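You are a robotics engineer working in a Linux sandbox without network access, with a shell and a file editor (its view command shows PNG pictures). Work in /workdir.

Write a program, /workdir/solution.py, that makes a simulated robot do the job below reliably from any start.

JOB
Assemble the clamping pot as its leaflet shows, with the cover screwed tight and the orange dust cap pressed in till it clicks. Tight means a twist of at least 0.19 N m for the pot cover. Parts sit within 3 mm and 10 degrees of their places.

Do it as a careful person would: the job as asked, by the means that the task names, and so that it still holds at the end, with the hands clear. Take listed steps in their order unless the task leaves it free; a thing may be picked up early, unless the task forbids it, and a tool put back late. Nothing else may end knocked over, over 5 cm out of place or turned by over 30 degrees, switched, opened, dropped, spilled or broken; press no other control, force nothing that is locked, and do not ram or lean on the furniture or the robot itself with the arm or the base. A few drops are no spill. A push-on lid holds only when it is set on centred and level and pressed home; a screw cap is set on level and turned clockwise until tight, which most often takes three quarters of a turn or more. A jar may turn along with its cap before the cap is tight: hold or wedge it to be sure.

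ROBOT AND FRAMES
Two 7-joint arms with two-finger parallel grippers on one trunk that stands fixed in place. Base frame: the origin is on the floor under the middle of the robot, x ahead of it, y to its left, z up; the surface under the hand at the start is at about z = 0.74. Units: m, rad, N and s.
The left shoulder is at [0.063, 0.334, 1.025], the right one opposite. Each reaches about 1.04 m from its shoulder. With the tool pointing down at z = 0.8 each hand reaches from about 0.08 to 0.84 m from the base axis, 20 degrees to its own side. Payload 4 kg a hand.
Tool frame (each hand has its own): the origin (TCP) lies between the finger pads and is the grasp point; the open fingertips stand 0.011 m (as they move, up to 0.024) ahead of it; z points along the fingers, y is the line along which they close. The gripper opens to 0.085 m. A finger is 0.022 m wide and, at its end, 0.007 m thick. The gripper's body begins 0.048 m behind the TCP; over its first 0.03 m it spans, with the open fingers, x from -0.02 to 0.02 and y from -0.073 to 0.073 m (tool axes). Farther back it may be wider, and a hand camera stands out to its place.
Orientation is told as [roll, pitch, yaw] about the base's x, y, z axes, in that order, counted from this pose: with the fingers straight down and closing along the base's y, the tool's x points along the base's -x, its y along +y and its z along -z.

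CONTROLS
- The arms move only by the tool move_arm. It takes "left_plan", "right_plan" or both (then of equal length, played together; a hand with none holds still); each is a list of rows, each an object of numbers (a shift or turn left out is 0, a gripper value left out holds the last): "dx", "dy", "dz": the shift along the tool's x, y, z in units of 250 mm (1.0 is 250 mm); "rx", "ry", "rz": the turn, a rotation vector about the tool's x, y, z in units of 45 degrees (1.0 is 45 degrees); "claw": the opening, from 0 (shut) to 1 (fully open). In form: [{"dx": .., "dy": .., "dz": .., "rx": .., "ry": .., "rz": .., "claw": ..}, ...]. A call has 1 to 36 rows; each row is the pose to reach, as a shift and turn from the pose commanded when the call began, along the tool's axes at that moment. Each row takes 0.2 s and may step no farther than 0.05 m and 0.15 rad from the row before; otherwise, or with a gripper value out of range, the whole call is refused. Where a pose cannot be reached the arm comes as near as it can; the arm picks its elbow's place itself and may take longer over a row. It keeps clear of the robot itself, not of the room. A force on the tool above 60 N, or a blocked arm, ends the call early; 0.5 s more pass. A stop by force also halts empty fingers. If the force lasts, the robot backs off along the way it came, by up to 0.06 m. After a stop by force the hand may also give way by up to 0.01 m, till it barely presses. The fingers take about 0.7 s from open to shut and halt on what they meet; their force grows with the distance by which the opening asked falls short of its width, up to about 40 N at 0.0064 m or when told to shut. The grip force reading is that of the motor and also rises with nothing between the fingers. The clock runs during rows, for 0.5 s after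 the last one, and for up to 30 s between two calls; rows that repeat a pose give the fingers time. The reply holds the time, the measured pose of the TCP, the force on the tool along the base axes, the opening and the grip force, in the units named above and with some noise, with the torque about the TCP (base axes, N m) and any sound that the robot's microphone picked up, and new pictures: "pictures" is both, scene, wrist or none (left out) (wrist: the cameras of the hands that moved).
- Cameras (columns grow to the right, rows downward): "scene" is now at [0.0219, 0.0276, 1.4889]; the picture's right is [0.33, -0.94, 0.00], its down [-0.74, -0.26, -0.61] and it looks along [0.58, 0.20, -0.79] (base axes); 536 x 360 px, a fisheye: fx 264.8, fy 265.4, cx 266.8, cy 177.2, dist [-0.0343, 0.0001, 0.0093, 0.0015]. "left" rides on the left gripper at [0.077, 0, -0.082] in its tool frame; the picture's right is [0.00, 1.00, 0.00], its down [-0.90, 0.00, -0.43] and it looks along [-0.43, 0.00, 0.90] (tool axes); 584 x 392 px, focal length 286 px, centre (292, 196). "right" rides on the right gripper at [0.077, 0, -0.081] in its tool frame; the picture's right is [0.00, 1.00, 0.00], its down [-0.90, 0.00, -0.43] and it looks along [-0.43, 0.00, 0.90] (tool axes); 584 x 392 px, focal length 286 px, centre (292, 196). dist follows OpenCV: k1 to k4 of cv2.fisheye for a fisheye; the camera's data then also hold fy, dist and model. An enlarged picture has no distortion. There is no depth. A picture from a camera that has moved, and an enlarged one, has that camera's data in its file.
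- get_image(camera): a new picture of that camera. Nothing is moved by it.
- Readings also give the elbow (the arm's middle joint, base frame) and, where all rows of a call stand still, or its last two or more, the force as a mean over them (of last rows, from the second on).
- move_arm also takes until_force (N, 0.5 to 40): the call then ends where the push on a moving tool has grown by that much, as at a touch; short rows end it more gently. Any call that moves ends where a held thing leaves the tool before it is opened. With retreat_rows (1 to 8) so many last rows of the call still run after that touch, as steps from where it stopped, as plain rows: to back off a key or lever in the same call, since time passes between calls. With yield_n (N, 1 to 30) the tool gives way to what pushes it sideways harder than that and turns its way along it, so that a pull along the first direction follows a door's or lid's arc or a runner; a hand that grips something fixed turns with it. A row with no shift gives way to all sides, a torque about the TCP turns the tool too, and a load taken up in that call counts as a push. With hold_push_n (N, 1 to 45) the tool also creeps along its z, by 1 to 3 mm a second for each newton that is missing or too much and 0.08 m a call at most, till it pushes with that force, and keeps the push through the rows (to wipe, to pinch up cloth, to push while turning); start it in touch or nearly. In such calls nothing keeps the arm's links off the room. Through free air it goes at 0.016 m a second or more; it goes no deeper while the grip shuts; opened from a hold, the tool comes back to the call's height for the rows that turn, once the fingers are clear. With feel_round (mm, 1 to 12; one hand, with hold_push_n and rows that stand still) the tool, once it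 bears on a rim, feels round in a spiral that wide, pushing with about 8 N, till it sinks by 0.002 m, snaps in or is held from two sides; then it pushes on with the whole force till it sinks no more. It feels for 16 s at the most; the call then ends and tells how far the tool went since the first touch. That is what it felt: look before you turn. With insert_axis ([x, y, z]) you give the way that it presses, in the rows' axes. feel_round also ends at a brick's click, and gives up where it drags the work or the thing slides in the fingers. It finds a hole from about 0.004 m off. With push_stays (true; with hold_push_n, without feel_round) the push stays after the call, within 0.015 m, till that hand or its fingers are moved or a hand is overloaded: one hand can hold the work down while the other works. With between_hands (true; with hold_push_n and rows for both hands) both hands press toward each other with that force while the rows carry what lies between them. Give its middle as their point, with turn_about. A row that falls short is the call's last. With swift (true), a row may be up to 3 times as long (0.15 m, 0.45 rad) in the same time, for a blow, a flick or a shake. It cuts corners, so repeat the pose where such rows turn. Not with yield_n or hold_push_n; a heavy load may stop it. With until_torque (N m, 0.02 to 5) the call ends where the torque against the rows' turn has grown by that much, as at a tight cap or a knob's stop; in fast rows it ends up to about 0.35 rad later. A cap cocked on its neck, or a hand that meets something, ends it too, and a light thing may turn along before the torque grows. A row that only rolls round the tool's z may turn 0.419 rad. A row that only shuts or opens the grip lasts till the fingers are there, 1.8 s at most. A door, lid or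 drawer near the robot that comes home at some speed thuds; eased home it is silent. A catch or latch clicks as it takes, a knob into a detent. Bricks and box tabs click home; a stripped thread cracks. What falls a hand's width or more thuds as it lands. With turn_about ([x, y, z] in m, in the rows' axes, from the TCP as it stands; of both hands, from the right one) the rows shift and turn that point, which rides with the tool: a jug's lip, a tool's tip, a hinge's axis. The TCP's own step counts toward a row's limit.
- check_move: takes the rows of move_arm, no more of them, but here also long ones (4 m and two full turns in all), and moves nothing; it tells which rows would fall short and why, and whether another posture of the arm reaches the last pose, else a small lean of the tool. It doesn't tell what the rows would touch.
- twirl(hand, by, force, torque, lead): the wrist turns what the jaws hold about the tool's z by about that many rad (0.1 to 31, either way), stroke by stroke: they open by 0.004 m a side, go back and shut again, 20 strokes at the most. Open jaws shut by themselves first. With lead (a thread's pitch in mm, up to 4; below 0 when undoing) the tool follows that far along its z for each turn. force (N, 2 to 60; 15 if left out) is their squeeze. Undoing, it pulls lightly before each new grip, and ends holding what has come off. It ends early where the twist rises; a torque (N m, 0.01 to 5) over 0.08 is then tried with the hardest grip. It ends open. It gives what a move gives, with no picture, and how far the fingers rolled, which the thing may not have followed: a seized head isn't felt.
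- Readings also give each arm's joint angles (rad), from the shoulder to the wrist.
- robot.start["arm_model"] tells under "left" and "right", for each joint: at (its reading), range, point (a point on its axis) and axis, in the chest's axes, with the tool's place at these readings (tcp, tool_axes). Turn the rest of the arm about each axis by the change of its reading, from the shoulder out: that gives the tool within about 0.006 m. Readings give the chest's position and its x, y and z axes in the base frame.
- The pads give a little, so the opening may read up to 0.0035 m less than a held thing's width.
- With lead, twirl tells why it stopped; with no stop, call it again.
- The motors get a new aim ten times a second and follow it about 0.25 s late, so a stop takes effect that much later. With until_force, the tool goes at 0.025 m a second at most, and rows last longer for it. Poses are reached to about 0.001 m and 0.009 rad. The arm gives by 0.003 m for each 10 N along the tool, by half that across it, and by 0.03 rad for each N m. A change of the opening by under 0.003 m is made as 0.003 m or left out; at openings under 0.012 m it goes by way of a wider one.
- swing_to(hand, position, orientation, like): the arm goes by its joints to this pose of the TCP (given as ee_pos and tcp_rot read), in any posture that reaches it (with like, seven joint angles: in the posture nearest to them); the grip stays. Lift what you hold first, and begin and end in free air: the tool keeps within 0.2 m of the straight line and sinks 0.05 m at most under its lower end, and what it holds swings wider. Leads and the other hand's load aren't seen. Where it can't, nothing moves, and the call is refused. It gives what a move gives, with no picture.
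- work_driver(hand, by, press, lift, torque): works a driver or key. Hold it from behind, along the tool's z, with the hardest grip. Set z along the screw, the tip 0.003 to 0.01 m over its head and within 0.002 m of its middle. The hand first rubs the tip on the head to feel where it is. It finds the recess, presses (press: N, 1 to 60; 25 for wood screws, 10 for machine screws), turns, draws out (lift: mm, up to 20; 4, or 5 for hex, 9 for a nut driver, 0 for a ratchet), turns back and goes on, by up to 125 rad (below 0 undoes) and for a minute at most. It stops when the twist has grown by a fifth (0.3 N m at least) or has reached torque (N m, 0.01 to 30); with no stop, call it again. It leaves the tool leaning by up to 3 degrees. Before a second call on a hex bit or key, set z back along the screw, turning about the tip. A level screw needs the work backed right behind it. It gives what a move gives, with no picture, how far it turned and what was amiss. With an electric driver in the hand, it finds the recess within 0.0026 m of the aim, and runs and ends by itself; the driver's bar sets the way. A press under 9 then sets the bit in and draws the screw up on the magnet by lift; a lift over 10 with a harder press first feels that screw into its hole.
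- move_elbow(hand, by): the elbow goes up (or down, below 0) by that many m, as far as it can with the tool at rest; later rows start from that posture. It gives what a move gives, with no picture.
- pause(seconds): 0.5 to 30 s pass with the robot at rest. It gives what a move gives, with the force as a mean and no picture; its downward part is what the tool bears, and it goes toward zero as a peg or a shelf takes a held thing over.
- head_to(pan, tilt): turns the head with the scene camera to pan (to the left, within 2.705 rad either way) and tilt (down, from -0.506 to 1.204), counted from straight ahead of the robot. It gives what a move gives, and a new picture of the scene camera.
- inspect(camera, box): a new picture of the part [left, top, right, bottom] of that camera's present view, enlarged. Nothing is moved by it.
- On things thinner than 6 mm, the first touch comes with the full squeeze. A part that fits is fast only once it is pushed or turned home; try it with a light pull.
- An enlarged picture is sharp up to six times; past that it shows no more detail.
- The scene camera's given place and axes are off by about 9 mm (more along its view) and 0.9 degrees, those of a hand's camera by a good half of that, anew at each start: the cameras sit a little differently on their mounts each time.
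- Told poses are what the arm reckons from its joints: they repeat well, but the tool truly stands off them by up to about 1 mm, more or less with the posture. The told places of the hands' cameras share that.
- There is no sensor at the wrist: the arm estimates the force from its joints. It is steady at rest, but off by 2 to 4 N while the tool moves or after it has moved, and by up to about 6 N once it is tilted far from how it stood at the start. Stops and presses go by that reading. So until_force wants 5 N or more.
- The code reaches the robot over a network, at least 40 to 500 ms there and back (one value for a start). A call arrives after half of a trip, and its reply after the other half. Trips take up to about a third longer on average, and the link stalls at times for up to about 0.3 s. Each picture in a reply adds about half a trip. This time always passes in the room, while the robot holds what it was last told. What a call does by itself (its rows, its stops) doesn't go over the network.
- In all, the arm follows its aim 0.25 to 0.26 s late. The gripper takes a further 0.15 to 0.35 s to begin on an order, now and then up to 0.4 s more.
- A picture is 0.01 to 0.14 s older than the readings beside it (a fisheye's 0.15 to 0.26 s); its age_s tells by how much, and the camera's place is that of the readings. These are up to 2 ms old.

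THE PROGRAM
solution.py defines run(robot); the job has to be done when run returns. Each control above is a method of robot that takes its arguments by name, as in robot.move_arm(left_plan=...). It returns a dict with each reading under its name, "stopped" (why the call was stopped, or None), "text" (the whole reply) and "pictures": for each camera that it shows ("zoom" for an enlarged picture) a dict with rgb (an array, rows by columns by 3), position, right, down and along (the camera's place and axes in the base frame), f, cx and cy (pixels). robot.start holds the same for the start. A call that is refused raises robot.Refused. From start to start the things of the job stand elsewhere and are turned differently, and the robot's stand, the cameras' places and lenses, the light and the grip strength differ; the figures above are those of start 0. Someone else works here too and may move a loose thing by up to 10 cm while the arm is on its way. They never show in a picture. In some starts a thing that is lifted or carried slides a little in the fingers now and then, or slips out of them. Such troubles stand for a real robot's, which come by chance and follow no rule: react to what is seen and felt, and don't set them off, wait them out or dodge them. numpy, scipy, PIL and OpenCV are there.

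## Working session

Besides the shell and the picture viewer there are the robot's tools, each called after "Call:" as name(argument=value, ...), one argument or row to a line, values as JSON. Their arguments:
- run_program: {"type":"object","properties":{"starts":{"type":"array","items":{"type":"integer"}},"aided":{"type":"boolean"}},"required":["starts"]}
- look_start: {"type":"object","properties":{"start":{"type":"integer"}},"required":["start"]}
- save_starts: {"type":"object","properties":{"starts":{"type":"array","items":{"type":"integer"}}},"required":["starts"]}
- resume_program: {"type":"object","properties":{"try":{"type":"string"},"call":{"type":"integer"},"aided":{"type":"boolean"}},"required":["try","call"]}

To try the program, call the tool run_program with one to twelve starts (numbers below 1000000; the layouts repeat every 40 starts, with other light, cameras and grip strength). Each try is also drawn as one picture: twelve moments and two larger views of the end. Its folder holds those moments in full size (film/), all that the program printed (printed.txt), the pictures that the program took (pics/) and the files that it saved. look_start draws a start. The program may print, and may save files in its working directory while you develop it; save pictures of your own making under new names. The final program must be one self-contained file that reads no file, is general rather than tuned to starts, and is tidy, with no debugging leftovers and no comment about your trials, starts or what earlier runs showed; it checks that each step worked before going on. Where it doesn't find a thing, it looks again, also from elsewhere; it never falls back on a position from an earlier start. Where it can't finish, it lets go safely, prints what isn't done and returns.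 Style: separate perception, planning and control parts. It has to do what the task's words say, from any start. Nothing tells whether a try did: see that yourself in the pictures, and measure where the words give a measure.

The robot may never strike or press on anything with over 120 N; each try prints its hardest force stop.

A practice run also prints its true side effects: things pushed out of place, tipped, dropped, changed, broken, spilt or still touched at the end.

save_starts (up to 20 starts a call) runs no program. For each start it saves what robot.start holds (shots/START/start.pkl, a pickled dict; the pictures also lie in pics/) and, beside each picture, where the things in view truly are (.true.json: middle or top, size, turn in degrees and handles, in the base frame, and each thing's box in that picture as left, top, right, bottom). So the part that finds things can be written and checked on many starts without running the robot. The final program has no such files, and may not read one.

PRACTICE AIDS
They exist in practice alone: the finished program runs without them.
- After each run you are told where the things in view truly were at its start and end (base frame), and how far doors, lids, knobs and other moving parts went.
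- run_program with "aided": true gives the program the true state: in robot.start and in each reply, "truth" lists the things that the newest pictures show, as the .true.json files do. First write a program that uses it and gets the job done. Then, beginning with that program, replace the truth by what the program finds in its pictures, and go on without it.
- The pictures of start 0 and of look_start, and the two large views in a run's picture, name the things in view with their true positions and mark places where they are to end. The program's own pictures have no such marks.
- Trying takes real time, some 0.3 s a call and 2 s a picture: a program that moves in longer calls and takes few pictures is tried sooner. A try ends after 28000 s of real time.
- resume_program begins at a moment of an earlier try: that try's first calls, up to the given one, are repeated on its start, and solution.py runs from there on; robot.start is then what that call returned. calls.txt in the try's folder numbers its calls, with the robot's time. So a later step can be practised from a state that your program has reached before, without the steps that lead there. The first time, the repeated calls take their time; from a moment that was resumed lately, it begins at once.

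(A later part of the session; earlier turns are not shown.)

```bash
cd /workdir && cat src/30_planning.py
```

```text
# ======================================================================================
# Planning: reach, clearance, grips and ways
# ======================================================================================

UPPER_ARM, FOREARM, WRIST_TO_TCP = 0.4208, 0.3143, 0.3095
FULL_OPENING = 0.085
FINGER_HALF_WIDTH = 11 * MM


class Reach:
    """What one arm can do with its elbow up. `barred` lists places to which its wrist didn't get."""

    def __init__(self, shoulder):
        self.shoulder, self.barred = shoulder, []

    def wrist(self, tool):
        """Where the wrist is, counted from the shoulder."""
        return tool.p - WRIST_TO_TCP * tool.axis - self.shoulder

    def azimuth(self, point):
        return bearing(point - self.shoulder)

    def posture(self, tool):
        """Distance from shoulder to wrist, and the three wrist angles, for a pose of the tool."""
        span = self.wrist(tool)
        stretch = float(np.linalg.norm(span))
        droop = np.arccos(np.clip((stretch**2 + FOREARM**2 - UPPER_ARM**2) / (2 * stretch * FOREARM), -1, 1))
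        slope = np.arcsin(span[2] / stretch) - droop
        forearm = np.cos(slope) * heading(bearing(span)) + np.sin(slope) * UP
        hinge, level = unit(cross(forearm, tool.axis)), heading(bearing(span) + np.pi / 2)
        swivel = np.arctan2(cross(level, hinge) @ forearm, level @ hinge)
        roll = np.arctan2(cross(hinge, tool.R[:, 1]) @ tool.axis, -tool.R[:, 1] @ hinge)
        return stretch, swivel, np.arccos(np.clip(forearm @ tool.axis, -1, 1)), roll

    def strain(self, tool, headroom=0.07):
        """How awkward it is to hold a pose and to rise from it; infinite where that can't be done."""
        _, swivel, bend, roll = self.posture(tool)
        wrist = self.wrist(tool)
        stretch, across = np.linalg.norm(wrist + UP * headroom), -bearing(wrist) * np.sign(self.shoulder[1])
        placed_well = np.hypot(*wrist[:2]) > 0.28 and stretch < 0.722 and across < 1.3
        turned_well = 0.35 < bend < 1.85 and abs(roll) < 2.55 and abs(swivel) < 1.9
        if not (placed_well and turned_well) or any(np.linalg.norm(wrist - place) < 0.04 for place in self.barred):
            return np.inf
        return 20 * max(stretch - 0.68, 0) + 4 * max(across - 1.1, 0) + 0.12 * roll**2 + 0.3 * swivel**2


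def tip_ahead(width):
    """How far the fingertips stand ahead of the TCP at an opening."""
    return np.sqrt(0.05715**2 - (width / 2 - 0.0055) ** 2) - 0.0326


# Cross sections of a finger (mm): distance from its tip, thickness, half width.
FINGER = [(0, 7.2, 11), (2.5, 7.4, 11), (5, 7.8, 11), (7.5, 10.5, 11), (10, 13.5, 11), (14, 15.5, 11),
          (20, 16.5, 11), (28, 18, 12), (38, 22, 13), (48, 32, 14), (58, 34, 20)]
# Cross sections of the body, the wrist and the camera (mm, tool axes): half sides, z and middle.
HAND_BODY = [((20, 73), -48, (0, 0)), ((40, 73), -78, (0, 0)), ((42, 48), -120, (0, 0)), ((47, 47), -170, (0, 0)),
             ((50, 50), -230, (0, 0)), ((65, 65), -310, (0, 0)), ((22, 28), -74, (80, 0)), ((26, 28), -112, (86, 0))]


@cache
def hand_points(opening, grip):
    """Points on the hand, in the tool's axes, as it closes from `opening` to `grip`."""
    sections = [rectangle(half, z, at, 7)[0] for half, z, at in HAND_BODY]
    for back, thickness, half_width in FINGER:
        for side in (-1, 1):
            at = 0, side * (opening / MM + thickness) / 2
            sections.append(rectangle((half_width, thickness / 2), tip_ahead(grip) / MM - back, at, 4)[0])
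    return np.vstack(sections)


def clearance(solids, tools, points, enough):
    """For each pose of the tool, the room (up to `enough`) round points that ride with it.

    All that lies under a solid counts as solid, so a pose with room can be reached from straight
    above. Room above a solid counts double, as heights are known best and felt for.
    """
    world = np.array([tool.apply(points) for tool in tools])
    room = np.minimum(2 * (world[..., 2].min(1) - TABLE_TOP), enough)
    lowest, middle = world[..., 2].min(0), world.mean((0, 1))
    spread = np.linalg.norm((world - middle)[..., :2], axis=-1).max(0)
    for solid in solids:
        near = world[:, (lowest < solid.high + enough) & (spread + enough > solid.aside(middle))]
        if near.size:
            aside, above = solid.aside(near), 2 * (near[..., 2] - solid.high)
            apart = np.hypot(np.maximum(aside, 0), np.maximum(above, 0)) + np.minimum(np.maximum(aside, above), 0)
            room = np.minimum(room, apart.min(1))
    return room


class Grip(NamedTuple):
    """A way to hold a part: the poses of the tool that give it, and what speaks against it."""

    cost: float
    opening: float
    tools: list


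class Move(NamedTuple):
    """One arm takes a part at `pick` and lets it go at `goal`, with the tool at `place`.

    With no `opening`, the shut fingers push the part there instead.
    `replan` gives the same errand anew for that arm, once the part has been measured better.
    """

    merit: float
    arm: "Arm"
    seen: Sighting
    opening: float
    pick: Pose
    place: Pose
    goal: Pose
    replan: Callable
    final: bool = False


YAWS = np.arange(36) * np.pi / 18
PITCHES = np.arange(-5, 6) * 0.15
LEAST_ROOM = 0.7 * MM
STEEP_PITCH = np.radians(60)
LOW_SIGHT = np.radians(66)


def openings(part):
    """Openings before a grip, with their costs."""
    margins = [(0, 10), (1.0, 6), (2.0, 4)] if part.small else [(0, 15), (1.2, 8)]
    return [(cost, part.grip + margin * MM) for cost, margin in margins]


def grips_from_above(seen):
    """Grips across a part whose axis points more or less up, cheapest first."""
    part, pose = seen.part, seen.pose
    upright = Pose(pose.p, turn(arc_between(UP, pose.axis * np.sign(pose.axis[2]))))
    yaws = YAWS if seen.way_in is None else bearing(seen.way_in) + np.array([0, np.pi])
    asides = (0, 3, -3, 6, -6, 8, -8, 10, -10) if part.small else (0,)
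    priced = []
    for (cost, opening), (tips, shallow), pitch, aside in product(openings(part), part.tips.items(), PITCHES, asides):
        lowest_corner = tips * MM - (FINGER_HALF_WIDTH - aside * MM * np.sign(pitch)) * abs(np.sin(pitch))
        off_middle = abs((-tips if part is BALL else 4) * np.sin(pitch) - aside)
        deep_enough = part is not BALL or -tips * np.cos(pitch) > 2.4
        if lowest_corner > part.ledge + 0.4 * MM and off_middle < 8.2 and deep_enough:
            priced.append((cost + shallow + 5 * abs(pitch) + 0.2 * off_middle, opening, tips, pitch, aside))
    for cost, opening, tips, pitch, aside in sorted(priced):
        back = Pose([aside * MM, 0, -tip_ahead(part.grip)])
        yield Grip(cost, opening, [upright @ Pose(UP * tips * MM, attitude(yaw, pitch)) @ back for yaw in yaws])


def grips_of_lying(seen):
    """Grips straight down on a lying spring, cheapest first."""
    yaws = bearing(seen.pose.axis) + np.array([0, np.pi])
    choices = product(openings(SPRING), (-3, -1), (0, 0.2, -0.2, 0.4, -0.4), (0, 5, -5, 10, -10))
    priced = [(cost + 0.6 * (tips + 3) + 5 * abs(pitch) + 0.15 * abs(aside), opening, tips, pitch, aside)
              for (cost, opening), tips, pitch, aside in choices]
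    for cost, opening, tips, pitch, aside in sorted(priced):
        back = Pose([aside * MM, 0, -tip_ahead(SPRING.grip)])
        yield Grip(cost, opening, [Pose(seen.pose.p + UP * tips * MM, attitude(yaw, pitch)) @ back for yaw in yaws])


def grips_to_raise(seen):
    """Slanting grips on one end of a lying spring, from which the hand can stand it on the other."""
    corner = Pose([FINGER_HALF_WIDTH, 0, -tip_ahead(SPRING.grip)])
    yaws = bearing(seen.pose.axis) + np.array([0, np.pi])
    tools = [Pose(seen.pose.p + 5 * MM * heading(yaw) - 4.3 * MM * UP, attitude(yaw, STEEP_PITCH)) for yaw in yaws]
    yield Grip(0.0, SPRING.grip + 10 * MM, [tool @ corner for tool in tools])


def grips_on_head(seen):
    """Slanting grips on a fallen dust cap, with one corner of the fingertips close to its flange."""
    axes, yaw = turn(arc_between(UP, seen.pose.axis)), bearing(seen.pose.axis)
    pads = [Pose([side * (FINGER_HALF_WIDTH - 4.2 * MM), 0, 4.2 * MM - tip_ahead(CAP.grip)]) for side in (-1, 1)]
    for slant, height in [(0.5, 7), (0.75, 7), (1.0, 7), (1.25, 7), (1.55, 7), (1.85, 8.5)]:
        head, leans = seen.pose.apply(UP * height * MM), [attitude(yaw, -slant), attitude(yaw + np.pi, slant)]
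        yield Grip(slant, CAP.grip + 15 * MM, [Pose(head, axes @ lean) @ pad for lean, pad in zip(leans, pads)])


# For a fallen part: the grips that stand it up, and those that lay it down elsewhere.
FALLEN_GRIPS = {SPRING: (grips_to_raise, grips_of_lying), CAP: (grips_on_head, grips_on_head)}


def goal_poses(seen, pick, target):
    """The poses that a part gripped at `pick` may take at a target, turned about the vertical."""
    axis = seen.pose.axis
    if target.tilt > np.pi / 4:
        swung = turn(UP * (bearing(target.axis) - bearing(axis))) @ seen.pose.R
        axes = turn(arc_between(swung[:, 2], target.axis)) @ swung
        return [Pose(target.p, turn(UP * yaw) @ axes) for yaw in ((0, np.pi) if seen.part is SPRING else (0,))]
    if seen.part is SPRING and axis @ pick.axis > 0:
        axis = -axis
    axes = turn(arc_between(axis, target.axis)) @ seen.pose.R
    if seen.part is CAGE:
        return [Pose(target.p, turn(UP * yaw) @ target.R) for yaw in YAWS[::12]]
    return [Pose(target.p, turn(UP * yaw) @ axes) for yaw in YAWS]


def approach_effort(bench, arm, tool):
    """The cost of bringing an arm to a grip; one like a grip that has missed costs more."""
    alike = sum(gap(tool.p, miss.p) < 0.02 and abs(tool.R[:, 1] @ miss.R[:, 1]) > 0.8 for miss in bench.misses)
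    return 0.25 * angle_between(arm.aim.R, tool.R) + 0.8 * arm.parked + 3 * alike


def plan_transfer(bench, arms, seen, target, grips):
    """The best move that takes a part to a target with one of these grips, or None."""
    solids, part, best = bench.solids(without=seen), seen.part, None
    if seen.way_in is not None:
        solids += placed(solids, Pose(seen.way_in))

    def rate(arm, tools, points, enough, effort):
        merits = np.array([-arm.reach.strain(tool) - effort(tool) for tool in tools])
        able = np.flatnonzero(np.isfinite(merits))
        if len(able):
            room = clearance(solids, [tools[k] for k in able], points, enough)
            merits[able] += np.where(room < LEAST_ROOM, -np.inf, (room - enough) / MM)
        return merits

    arms = [arm for arm in arms if max(gap(arm.reach.shoulder, p) for p in (seen.pose.p, target.p)) < 0.92]
    for grip in grips(seen):
        if best and best.merit > -grip.cost - 0.5:
            break
        points = hand_points(grip.opening, part.grip)
        for arm in arms:
            picks = rate(arm, grip.tools, points, 4 * MM, lambda tool: approach_effort(bench, arm, tool))
            for k in np.argsort(-picks)[: 8 if part is CAGE else 1]:
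                if not np.isfinite(picks[k]):
                    break
                pick = grip.tools[k]
                goals, hold = goal_poses(seen, pick, target), seen.pose.inverse() @ pick
                parting = hand_points(parting_width(part), part.grip)
                places = rate(arm, [goal @ hold for goal in goals], parting, 3 * MM,
                              lambda tool: 0.1 * angle_between(pick.R, tool.R))
                merit, goal = picks[k] + places.max() - grip.cost, goals[places.argmax()]
                if np.isfinite(merit) and (best is None or merit > best.merit):
                    replan = partial(plan_transfer, bench, [arm], seen, target, grips)
                    best = Move(merit, arm, seen, grip.opening, pick, goal @ hold, goal, replan)
    return best


def parting_width(part):
    """How far the fingers open to let a part go."""
    return part.grip + (6 if part.small else 10) * MM


def free_spots(bench, arms, seen):
    """Places on the board with room round them and in reach of both arms, best first."""
    x, y = np.meshgrid(np.arange(-0.15, 0.1, 0.02), np.arange(-0.28, 0.29, 0.02))
    spots = bench.base.apply(np.stack([x.ravel(), y.ravel(), 0 * x.ravel()], axis=1))
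    slab, *solids = bench.solids(without=seen)
    room = np.min([-slab.aside(spots) + 0.01] + [solid.aside(spots) for solid in solids], axis=0) - seen.part.radius
    far = np.max([np.linalg.norm((spots - arm.reach.shoulder)[:, :2], axis=1) for arm in arms], axis=0)
    merits = np.minimum(room, 0.05) - 0.4 * np.maximum(far - 0.67, 0) - 0.02 * np.linalg.norm(spots - seen.pose.p, axis=1)
    chosen = []
    for k in np.argsort(-merits):
        if len(chosen) < 6 and room[k] > 0.012 and all(gap(spots[k], spot) > 0.05 for spot in chosen):
            chosen.append(spots[k])
    return chosen


def plan_set_aside(bench, arms, seen, grips, seat=None):
    """A move that stands a part on a free spot, from which one more can take it to a given seat."""
    for spot in free_spots(bench, arms, seen):
        move = plan_transfer(bench, arms, seen, Pose(spot + UP * seen.part.half_height), grips)
        if move and (seat is None or plan_onward(bench, arms, seen, move.goal, seat)):
            return move
    return None


def plan_onward(bench, arms, seen, pose, seat):
    """The move to the seat that would follow once a part stands at `pose`."""
    there = Sighting(seen.part, pose)
    return plan_transfer(bench.with_moved(seen, there), arms, there, seat, grips_from_above)


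def plan_raising(bench, arms, seen, seat):
    """A move that stands a fallen part up, or first lays it where and how that can be done."""
    part, (to_raise, to_lay) = seen.part, FALLEN_GRIPS[seen.part]
    if part is CAP or (abs(seen.pose.p[2] - SPRING.radius - BOARD_TOP) < 2 * MM and seen.pose.tilt > 1.5):
        move = plan_set_aside(bench, arms, seen, to_raise, seat)
        if move and move.merit > -6:
            return move
    for spot in free_spots(bench, arms, seen):
        options = []
        for yaw in YAWS[:18:2] if part is SPRING else YAWS[::3]:
            axes = tipped(FALLEN_TILTS[part][0], yaw)
            there = Sighting(part, Pose(spot + UP * part.stance(axes), axes))
            raising = plan_set_aside(bench.with_moved(seen, there), arms, there, to_raise)
            if raising and raising.merit > -5:
                options.append((raising.merit, there.pose))
        for _, pose in sorted(options, key=lambda option: -option[0]):
            move = plan_transfer(bench, arms, seen, pose, to_lay)
            if move:
                return move
    return None


def plan_push(bench, arms, seen):
    """A move that pushes a small part that is hemmed in along a free lane into the open, or None."""
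    part, solids, best = seen.part, bench.solids(without=seen), None
    level = bench.support(seen.pose.p, part)
    for yaw in bench.base.yaw + YAWS:
        lane = seen.pose.p + np.arange(0, 0.14, 5 * MM)[:, None] * heading(yaw)
        room = np.min([solid.aside(lane) for solid in solids if solid.high > level + 2 * MM], axis=0) - part.radius
        lane = lane[: np.argmax(room > 0.016) + 1]
        if len(lane) < 2 or room[: len(lane)].min() < -1.5 * MM or bench.support(lane[-1], part) != level:
            continue
        behind = part.half_height + FINGER_HALF_WIDTH + 5 * MM
        for arm, aside, tips in product(arms, (0, 2, -2, 4, -4), (-3, -1, 1)):
            hand = Pose(turn(UP * yaw) @ [-behind, aside * MM, tips * MM + tip_ahead(0.0)], attitude(yaw + np.pi))
            tools = [hand.shifted(point) for point in lane]
            free = clearance(solids, tools, hand_points(0.0, 0.0), 3 * MM).min()
            strain = max(arm.reach.strain(tools[0]), arm.reach.strain(tools[-1]))
            merit = free / MM - strain - approach_effort(bench, arm, tools[0]) - 0.1 * (len(lane) + abs(aside) + tips)
            if free > LEAST_ROOM and np.isfinite(merit) and (best is None or merit > best.merit):
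                replan = partial(plan_push, bench, [arm], seen)
                best = Move(merit, arm, seen, 0.0, tools[0], tools[-1], Pose(lane[-1], seen.pose.R), replan)
    return best


def plan_next_move(bench, arms, seen, seat):
    """The next move on a part's way to its seat; that may be to clear another part off it."""
    others = sorted((other for other in bench.loose if other is not seen), key=lambda other: gap(other.pose.p, seen.pose.p))
    riders = bench.riders(seen)
    if not riders:
        if seen.lies:
            move = plan_raising(bench, arms, seen, seat)
        else:
            move = plan_transfer(bench, arms, seen, seat, grips_from_above)
            if move is None or move.merit < -5:
                relay = plan_set_aside(bench, arms, seen, grips_from_above, seat)
                if relay and (move is None or relay.merit > move.merit + 2):
                    return relay
            move = move and move._replace(final=True)
        if (seen.part is BALL or seen.part.small and seen.lies) and (move is None or move.merit < -9):
            move = plan_push(bench, arms, seen) or move
        if move:
            return move
    for other in riders or others:
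        if gap(other.pose.p, seen.pose.p) < other.part.radius + seen.part.radius + 0.025:
            move = plan_raising(bench, arms, other, None) if other.lies else plan_set_aside(bench, arms, other, grips_from_above)
            if move:
                return move
    return None


def tool_for(goal, tool, held, part):
    """The pose of the tool nearest in attitude to `tool` that brings a held part to its goal."""
    axes = turn(arc_between(tool.R @ held.axis, goal.axis)) @ tool.R
    if part is CAGE:
        axes = turn(UP * wrap(goal.yaw - bearing(axes @ held.R[:, 0]), 2 * np.pi / 3)) @ axes
    return Pose(goal.p - axes @ held.p, axes)


def plan_view(arm, solids, point, distance, yaw, slant, pitch):
    """A pose of the tool from which its camera sees a point, `slant` short of the tool's axis, or None.

    The tool leans where the point is far or near, and keeps farther off where things are in the way.
    """
    points = hand_points(FULL_OPENING, FULL_OPENING)
    for farther, lean in product((0, 0.03, 0.06), sorted(np.arange(-8, 13) * 0.06, key=abs)):
        axes = turn(-lean * heading(arm.reach.azimuth(point) + np.pi / 2)) @ attitude(yaw, pitch)
        sight = axes @ [-np.sin(slant), 0, np.cos(slant)]
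        tool = Pose(point - (distance + farther) * sight - axes @ arm.mount.p, axes)
        if np.isfinite(arm.reach.strain(tool, 0.02)) and clearance(solids, [tool], points, 0.02)[0] > 0.015:
            return tool
    return None


def plan_low_view(arms, solids, point, yaw):
    """An arm and a pose of its tool from which its camera sees a point from low down, looking towards `yaw`."""
    points, options = hand_points(FULL_OPENING, FULL_OPENING), []
    sight = np.sin(LOW_SIGHT) * heading(yaw) - np.cos(LOW_SIGHT) * UP
    for arm, lean, aside, twist in product(arms, np.arange(0.2, 1.1, 0.15), (-0.8, -0.4, 0, 0.4, 0.8), YAWS[::2]):
        axes = turn(-lean * heading(yaw + aside + np.pi / 2)) @ attitude(twist)
        column, row = arm.lens.pixels(sight @ axes @ arm.mount.R) / arm.lens.size
        if 0.17 < column < 0.83 and 0.17 < row < 0.45:
            for distance in (0.22, 0.26, 0.3, 0.35):
                tool = Pose(point - distance * sight - axes @ arm.mount.p, axes)
                options.append((arm.reach.strain(tool) + 10 * distance + 0.5 * arm.parked, arm, tool))
    for cost, arm, tool in sorted(options, key=lambda option: option[0]):
        if np.isfinite(cost) and clearance(solids, [tool], points, 0.02)[0] > 0.015:
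            return arm, tool
    return None


def raised_clear(solids, tool, points, room, least):
    """The pose straight above `tool`, by `least` or more, at which the points have this much room."""
    above = [tool.raised(rise) for rise in np.arange(least, 0.15, 2 * MM)]
    clear = clearance(solids, above, points, room) >= room
    return above[np.argmax(clear)] if clear.any() else above[0]


def between(reach, start, goal, step):
    """Poses from start to goal at most `step` apart, turning the way round that the wrist allows."""
    (lean_from, yaw_from), (lean_to, yaw_to) = lean_and_yaw(start.R), lean_and_yaw(goal.R)

    def line(spin):
        swing = abs(spin) + np.linalg.norm(lean_to - lean_from)
        count = int(np.ceil(max(np.linalg.norm(goal.p - start.p) / step, swing / 0.14, 1)))
        return [
            Pose(start.p + k * (goal.p - start.p), turn(lean_from + k * (lean_to - lean_from)) @ attitude(yaw_from + k * spin))
            for k in np.arange(1, count + 1) / count
        ]

    spin = wrap(yaw_to - yaw_from)
    roll = np.unwrap([reach.posture(pose)[3] for pose in [start] + line(spin)])[-1]
    return line(spin + wrap(roll) - roll)


def least_heights(solids, tools, points, aside, above):
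    """For each pose of the tool, the lowest height at which points that ride with it pass over all solids."""
    world = np.array([tool.apply(points) for tool in tools])
    ground = np.full(world.shape[:2], TABLE_TOP)
    for solid in solids:
        ground = np.maximum(ground, np.where(solid.aside(world) < aside, solid.high, 0))
    return np.array([tool.p[2] for tool in tools]) + (ground + above - world[..., 2]).max(1)


def plan_route(reach, solids, start, goal, points, step, above):
    """Poses along a low way from start to goal, on which the points stay well above all solids.

    The way bends towards the robot where it would else have to climb.
    """
    options = []
    for bend in (0, 0.06, 0.12, 0.18):
        corners = [start, start.shifted([-bend, 0, 0]), goal.shifted([-bend, 0, 0]), goal] if bend else [start, goal]
        way = [start] + [pose for a, b in zip(corners, corners[1:]) for pose in between(reach, a, b, step)]
        needed = np.maximum(least_heights(solids, way, points, 0.01 + step / 2, above), min(start.p[2], goal.p[2]))
        climb = max(needed.max() - max(start.p[2], goal.p[2]) - 0.04, 0)
        needed[[0, -1]] = np.maximum(needed[[0, -1]], [start.p[2], goal.p[2]])
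        rows = np.arange(len(way))
        heights = (needed - 0.7 * step * abs(rows - rows[:, None])).max(1)
        options.append((climb + bend / 10, [pose.at_height(z) for pose, z in zip(way, heights)]))
        if not climb:
            break
    way = min(options, key=lambda option: option[0])[1]
    return between(reach, start, way[0], step / 2) + way + between(reach, way[-1], goal, step / 2)
```

```bash
cd /workdir && cat src/40_control.py; cat dev/wrap.py dev/ed.py dev/t_push.py
```

```text
# ======================================================================================
# Control: one arm with its gripper and camera
# ======================================================================================


class Setback(Exception):
    """A step went wrong in a way that allows another try."""


class Cramped(Setback):
    """An arm didn't get to a pose."""


class Unfinished(Exception):
    """The job can't be brought to its end."""


class Arm:
    """Moves an arm in the bench's coordinates, which differ from its own by a small offset."""

    def __init__(self, robot, side):
        self.robot, self.side, self.reading = robot, side, robot.start
        self.sign = 1.0 if side == "left" else -1.0
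        self.offset, self.skew = np.zeros(3), Pose()
        self.aim, self.parked, self.heard = self.pose, False, ""
        chest = Pose(robot.start["chest position"], np.transpose(robot.start["chest axes"]))
        self.reach = Reach(chest.apply(robot.start["arm_model"][side]["point"][1]))
        self.lens = View(robot.start["pictures"][side])
        self.mount = self.pose.inverse() @ self.lens.camera
        rest = self.reach.shoulder + [0.27, 0.23 * self.sign, 0.0]
        self.rest = Pose(rest, attitude(self.reach.azimuth(rest) + np.pi))

    def read(self, name):
        return self.reading[f"{self.side}_{name}"]

    @property
    def pose(self):
        axes = Rotation.from_euler("xyz", self.read("tcp_rot")).as_matrix() @ POINTING_DOWN
        return Pose(self.read("ee_pos") - self.offset, axes)

    @property
    def width(self):
        return self.read("width")

    def call(self, control, **arguments):
        """Runs one of the robot's controls and keeps its readings."""
        try:
            self.reading, self.parked = getattr(self.robot, control)(**arguments), False
        except self.robot.Refused as refusal:
            raise Setback(f"{control} was refused: {refusal}") from refusal
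        self.heard += self.reading.get("heard", "")
        return self.reading["stopped"]

    def play(self, poses, width=None, **options):
        """Takes the tool through poses, one a row. Returns why it was stopped, or None."""
        while poses:
            rows = []
            for pose in poses[:36]:
                step = self.aim.inverse() @ pose
                spin = Rotation.from_matrix(step.R).as_rotvec()
                if np.linalg.norm(spin) > 2.9:
                    break
                row = dict(zip(("dx", "dy", "dz", "rx", "ry", "rz"), np.r_[step.p / 0.25, spin / (np.pi / 4)].tolist()))
                rows.append(row if width is None else {**row, "claw": float(min(width / FULL_OPENING, 1.0))})
            stopped = self.call("move_arm", **{f"{self.side}_plan": rows}, **options)
            self.aim, poses = poses[len(rows) - 1], poses[len(rows) :]
            if stopped:
                self.aim = self.pose
                if "left the tool" in stopped:
                    raise Setback("the part slipped out of the fingers")
                return stopped
            astray = np.linalg.norm(self.aim.p - self.pose.p) > 0.012 or angle_between(self.aim.R, self.pose.R) > 0.06
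            if astray and not options:
                self.reach.barred = self.reach.barred[-2:] + [self.reach.wrist(self.aim)]
                self.aim = self.pose
                raise Cramped(f"the {self.side} arm fell short")
        return None

    def follow(self, poses, width=None):
        """Goes through free air from pose to pose and comes to rest at the last."""
        stopped = self.play(poses + poses[-1:] * 2, width)
        if stopped:
            raise Setback(f"the {self.side} arm was {stopped}")
        self.aim = self.pose

    def go(self, goal, step=0.01, width=None):
        self.follow(between(self.reach, self.aim, goal, step), width)

    def home_in(self, goal):
        """Makes up for what is left between the tool and a goal close by."""
        for _ in range(3):
            error = self.pose.inverse() @ goal
            if np.linalg.norm(error.apply([0, 0, 0.03]) - [0, 0, 0.03]) < 0.3 * MM and angle_between(error.R, np.eye(3)) < 0.01:
                break
            self.go(goal)

    def feel_to(self, z, step, force):
        """Takes the tool straight down or up to a height, unless a force holds it. Returns whether one does."""
        line = self.aim
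        for _ in range(4):
            before = self.aim.p[2]
            if not self.play(between(self.reach, self.aim, line.at_height(z), step), until_force=force):
                return False
            self.aim = line.at_height(self.pose.p[2])
            if abs(before - self.aim.p[2]) < 0.4 * MM:
                break
        return True

    def set_fingers(self, width):
        """Opens or shuts the fingers where they are, without pressing up or down."""
        self.play([self.aim.at_height(self.pose.p[2])] * 3, width)

    def twirl(self, by, torque):
        """Turns a threaded part until the twist rises to a torque. Returns how far, or None if it doesn't rise."""
        rolled, lead = 0.0, float(np.sign(by)) * THREAD_PITCH_MM
        while rolled < abs(by):
            stopped = self.call("twirl", hand=self.side, by=float(np.clip(by, -12, 12)), force=30, torque=torque, lead=lead)
            self.aim = self.pose
            rolled += max(abs(self.reading["fingers rolled"]), 2.0)
            if stopped:
                return rolled if "torque asked for" in stopped else None
        return None

    def rise(self, by, step=0.01):
        self.go(self.aim.raised(by), step)

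    def park(self):
        """Brings the empty hand to rest beside the robot, with the arm in its plain posture."""
        joints = [-self.sign * self.reach.azimuth(self.rest.p), 0.0, 0.0, 2.0, 0.0, 1.1, 0.0]
        orientation = Rotation.from_matrix(self.rest.R @ POINTING_DOWN).as_euler("xyz")
        position = self.rest.p + self.offset
        self.call("swing_to", hand=self.side, position=position.tolist(), orientation=orientation.tolist(), like=joints)
        self.aim, self.parked = self.pose, True

    def look(self, point, field):
        """An enlarged picture that spans `field` across at a point."""
        seen = (self.pose @ self.mount @ self.skew).local(point)
        half = np.clip(field / 2 * self.lens.focal[0] / seen[2], self.lens.size[0] / 12, self.lens.size[0] / 2)
        half = half * self.lens.size / self.lens.size[0]
        middle = np.clip(self.lens.pixels(seen), half, self.lens.size - half)
        box = np.r_[middle - half, middle + half].astype(int).tolist()
        view = View(self.robot.inspect(camera=self.side, box=box)["pictures"]["zoom"])
        view.camera = (view.camera @ self.skew).shifted(-self.offset)
        return view


# ---- development logging
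import builtins as _b, pickle as _pk, traceback as _tb, time as _time
_LOG=open('log.txt','w'); _VIEWS=[]; _STATE={'job':None,'n':0,'set':[]}
def _say(*a):
    j=_STATE['job']; t=max(x.reading['clock'] for x in j.arms) if j else 0
    _b.print('%6.1f #%d'%(t,_STATE['n']),*a,file=_LOG,flush=True)
def print(*a):
    _say('>>',*a)
    if not str(a[0]).startswith('Done'): _STATE['set'].append(str(a[0])[:110])
def _r(x,n=1): return np.round(np.array(x,float)*1000,n).tolist()
def _ps(p,rel=True):
    b=_STATE['job'].bench.base.p if rel else 0
    return '%s t%.0f y%.0f'%(_r(p.p-b),np.degrees(p.tilt),np.degrees(p.yaw))
def _hook(owner,name,after):
    f=getattr(owner,name) if owner else globals()[name]
    def g(*a,**k):
        r=f(*a,**k)
        try: after(r,*a,**k)
        except Exception: _say('LOGFAIL',_tb.format_exc())
        return r
    setattr(owner,name,g) if owner else globals().__setitem__(name,g)
class _Robot:
    def __init__(s,r): s.r=r; s.start=r.start; s.Refused=r.Refused
    def __getattr__(s,n):
        def g(**k):
            _STATE['n']+=1; o=getattr(s.r,n)(**k)
            if n=='inspect': _STATE['truth']=o.get('truth')
            h=[l for l in o['text'].split('\n') if l.startswith(('heard','fingers rolled')) or 'since the first' in l]
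            if h or (o.get('stopped') and 'force on the tool changed' not in o['stopped']): _say('   ',n,(o.get('stopped') or '')[:110],h,o.get('heard',''))
            return o
        return g
def _look(v,arm,point,field):
    _VIEWS.append(dict(n=_STATE['n'],jpg=cv2.imencode('.png',v.rgb.clip(0,255).astype(np.uint8))[1],cam=(v.camera.p,v.camera.R),focal=v.focal,middle=v.middle,side=arm.side,tool=(arm.pose.p,arm.pose.R),width=arm.width,truth=_STATE.get('truth'),items=[])); v.rec=_VIEWS[-1]
_NAMES={SPRING:'die spring',PISTON:'pot piston',CAGE:'ball cage',BALL:'steel ball',COVER:'pot cover',CAP:'dust cap'}
def _true(v,part,pose):
    T=v.rec['truth'] or []; c=[t for t in T if t['name']==_NAMES[part]]
    if not c or 'B' not in _STATE: return ''
    off=np.r_[(_STATE['B']-_STATE['job'].bench.base.p)[:2],0]; t=min(c,key=lambda t:np.linalg.norm(t['centre']-pose.p))
    return 'ERR%s tilt%s'%(_r(pose.p+off-t['centre']),t['tilt'])
def _item(v,part,pose): v.rec['items'].append((part.name,pose.p,pose.R))
_hook(Arm,'look',_look)
def _upd(r,bench,v,level=0):
    for s in r: _item(v,s.part,s.pose)
    _say('  see',' '.join('%s%s%s q%.1f'%(s.part.name[:3],_r(s.pose.p-bench.base.p,0 if len(r)>5 else 1),'t%.0f'%np.degrees(s.pose.tilt) if s.pose.tilt>.05 else '',s.quality) for s in r).replace('.0,',',').replace('.0]',']').replace(', ',','))
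_hook(Bench,'update',_upd)
_hook(None,'calibrate',lambda r,V,P:_say('cal',len(V),_r(r[0].p),_r(Rotation.from_matrix(r[0].R).as_rotvec()),_ps(r[1],0),'yaw %.4f q%.2f'%(r[1].yaw,r[2])))
def _meas(r,a,b,bench,seen): _item(b,r.part,r.pose); _say('  measure',r.part.name,_ps(r.pose),'d',_r(r.pose.p-seen.pose.p),'q%.2f'%r.quality,_true(b,r.part,r.pose))
_hook(None,'measure',_meas)
def _slip(v,part,tool,held):
    T=v.rec['truth'] or []; c=[t for t in T if t['name']==_NAMES[part]]; v.rec['held']=(part.name,held.p,held.R)
    if not c or 'B' not in _STATE: return ''
    off=np.r_[(_STATE['B']-_STATE['job'].bench.base.p)[:2],0]; p=(tool@held).p; t=min(c,key=lambda t:np.linalg.norm(t['centre']-p))
    return 'TRUEd%s'%_r(tool.local(t['centre']-off)-held.p)
def _hand(r,v,part,tool,held): _item(v,part,tool@r[0]); _say('  inhand d',_r(r[0].p-held.p),'rot %.1f'%np.degrees(angle_between(r[0].R,held.R)),'q%.2f'%r[1],_true(v,part,tool@r[0]),_slip(v,part,tool,held))
_hook(None,'measure_in_hand',_hand)
_hook(None,'find_tucked_ball',lambda r,v,b,p:_say('  tucked',r and (_ps(r.pose),round(r.quality,2),_true(v,BALL,r.pose))))
_hook(None,'find_clutter',lambda r,v,b,s:r and _say('  clutter',[round(float(x.aside(s.pose.p))*1000) for x in r]))
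_hook(Job,'close_in',lambda m,*a:_say('MOVE',m.seen.part.name,m.arm.side,'final' if m.final else 'aside','merit %.1f open %.0f'%(m.merit,m.opening*1000),'pick',_ps(m.pick),'place',_ps(m.place)))
_hook(Arm,'feel_to',lambda r,arm,z,step,force:_say('  feel',r,'dz %.1f'%((arm.pose.p[2]-z)*1000),'dxy',_r((arm.pose.p-arm.aim.p)[:2]),'F',np.round(arm.read('ft_force')).tolist()))
_hook(Arm,'home_in',lambda r,arm,g:np.linalg.norm(arm.pose.p-g.p)>.0004 and _say('  home',_r(arm.pose.p-g.p),'%.3f'%angle_between(arm.pose.R,g.R)))
_hook(Arm,'set_fingers',lambda r,arm,w:_say('  fingers %.1f -> %.1f'%(w*1000,arm.width*1000)))
_hook(Arm,'park',lambda r,arm:_say('park',arm.side,np.round(arm.read('joint angles'),2).tolist()))
_hook(Job,'empty_seats',lambda r,*a:_say('  empty',len(r)))
_hook(Job,'prepare',lambda r,j:_say('board yaw %.4f'%j.bench.base.yaw,'offset',_r(j.arms[1].offset)))
_hook(None,'height_over',lambda r,v,part,seat:_say('  height',r and round(r*1000,1),_true(v,part,seat)))
_init=Job.__init__
def _ini(s,r): _init(s,r); _STATE['job']=s
Job.__init__=_ini
_Set=Setback.__init__
def _seti(s,*a):
    _Set(s,*a); j=_STATE['job']; _say('   !',a[0],'q',np.round(j.arm.read('joint angles'),2).tolist(),'at',_r(j.arm.pose.p,0))
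Setback.__init__=_seti
_run=run
def run(robot):
    for t in robot.start.get('truth',[]):
        if t['name']=='clamping pot base': _STATE['B']=np.array(t['centre'])
    try: _run(_Robot(robot))
    except Exception: _say(_tb.format_exc()); _STATE['set'].append('CRASH '+_tb.format_exc()[-300:])
    _pk.dump(_VIEWS,open('views.pkl','wb')); _say('end cpu %.0f'%_time.process_time())
    _b.print('; '.join(_STATE['set'])[-500:] or 'clean')
def sub(p,a,b):
    p='/workdir/'+p; s=open(p).read(); assert s.count(a)==1,(p,s.count(a),a); open(p,'w').write(s.replace(a,b))
def cut(p,a,z,b):
    """replace from the start of a up to (not including) z; z=None: to the end"""
    p='/workdir/'+p; s=open(p).read(); assert s.count(a)==1,(p,s.count(a),a); i=s.index(a); j=len(s) if z is None else s.index(z,i+1)
    open(p,'w').write(s[:i]+b+s[j:])
G,K,V,F,P,C,J,W='src/10_geometry.py','src/15_kit.py','src/20_vision.py','src/25_finding.py','src/30_planning.py','src/40_control.py','src/50_job.py','dev/wrap.py'
import sys,time; sys.path.insert(0,'/workdir/dev')
from rv import *
class A:
    def __init__(s,sign): s.reach=Reach(np.array([.063,.334*sign,1.025])); s.parked=True; s.side=sign; s.aim=Pose([.4,.3*sign,1],attitude(np.pi))
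arms=[A(-1),A(1)]
for bx,by in [(.55,-.08),(.7,.02),(.7,-.18)]:
  for x,y in [(21,188),(14.2,260),(18,215),(22,160),(68.5,200),(-24.3,200),(61.2,0)]:
    b=Bench(Pose([bx,by,BOARD_TOP]),[]); s=Sighting(BALL,Pose(b.base.apply([x*MM,y*MM,.006]))); b.loose=[s]; t=time.time()
    m=plan_next_move(b,arms,s,b.base@CAGE_SEAT@BALL_SEATS[0].raised(.005))
    print(bx,by,x,y,m and (m.arm.side,round(m.merit,1),round(m.opening*1000),m.final,np.round((m.pick.p-b.base.p)*1000),round(np.degrees(m.pick.tilt)),np.round((m.goal.p-b.base.p)*1000)),'%.1fs'%(time.time()-t))
```

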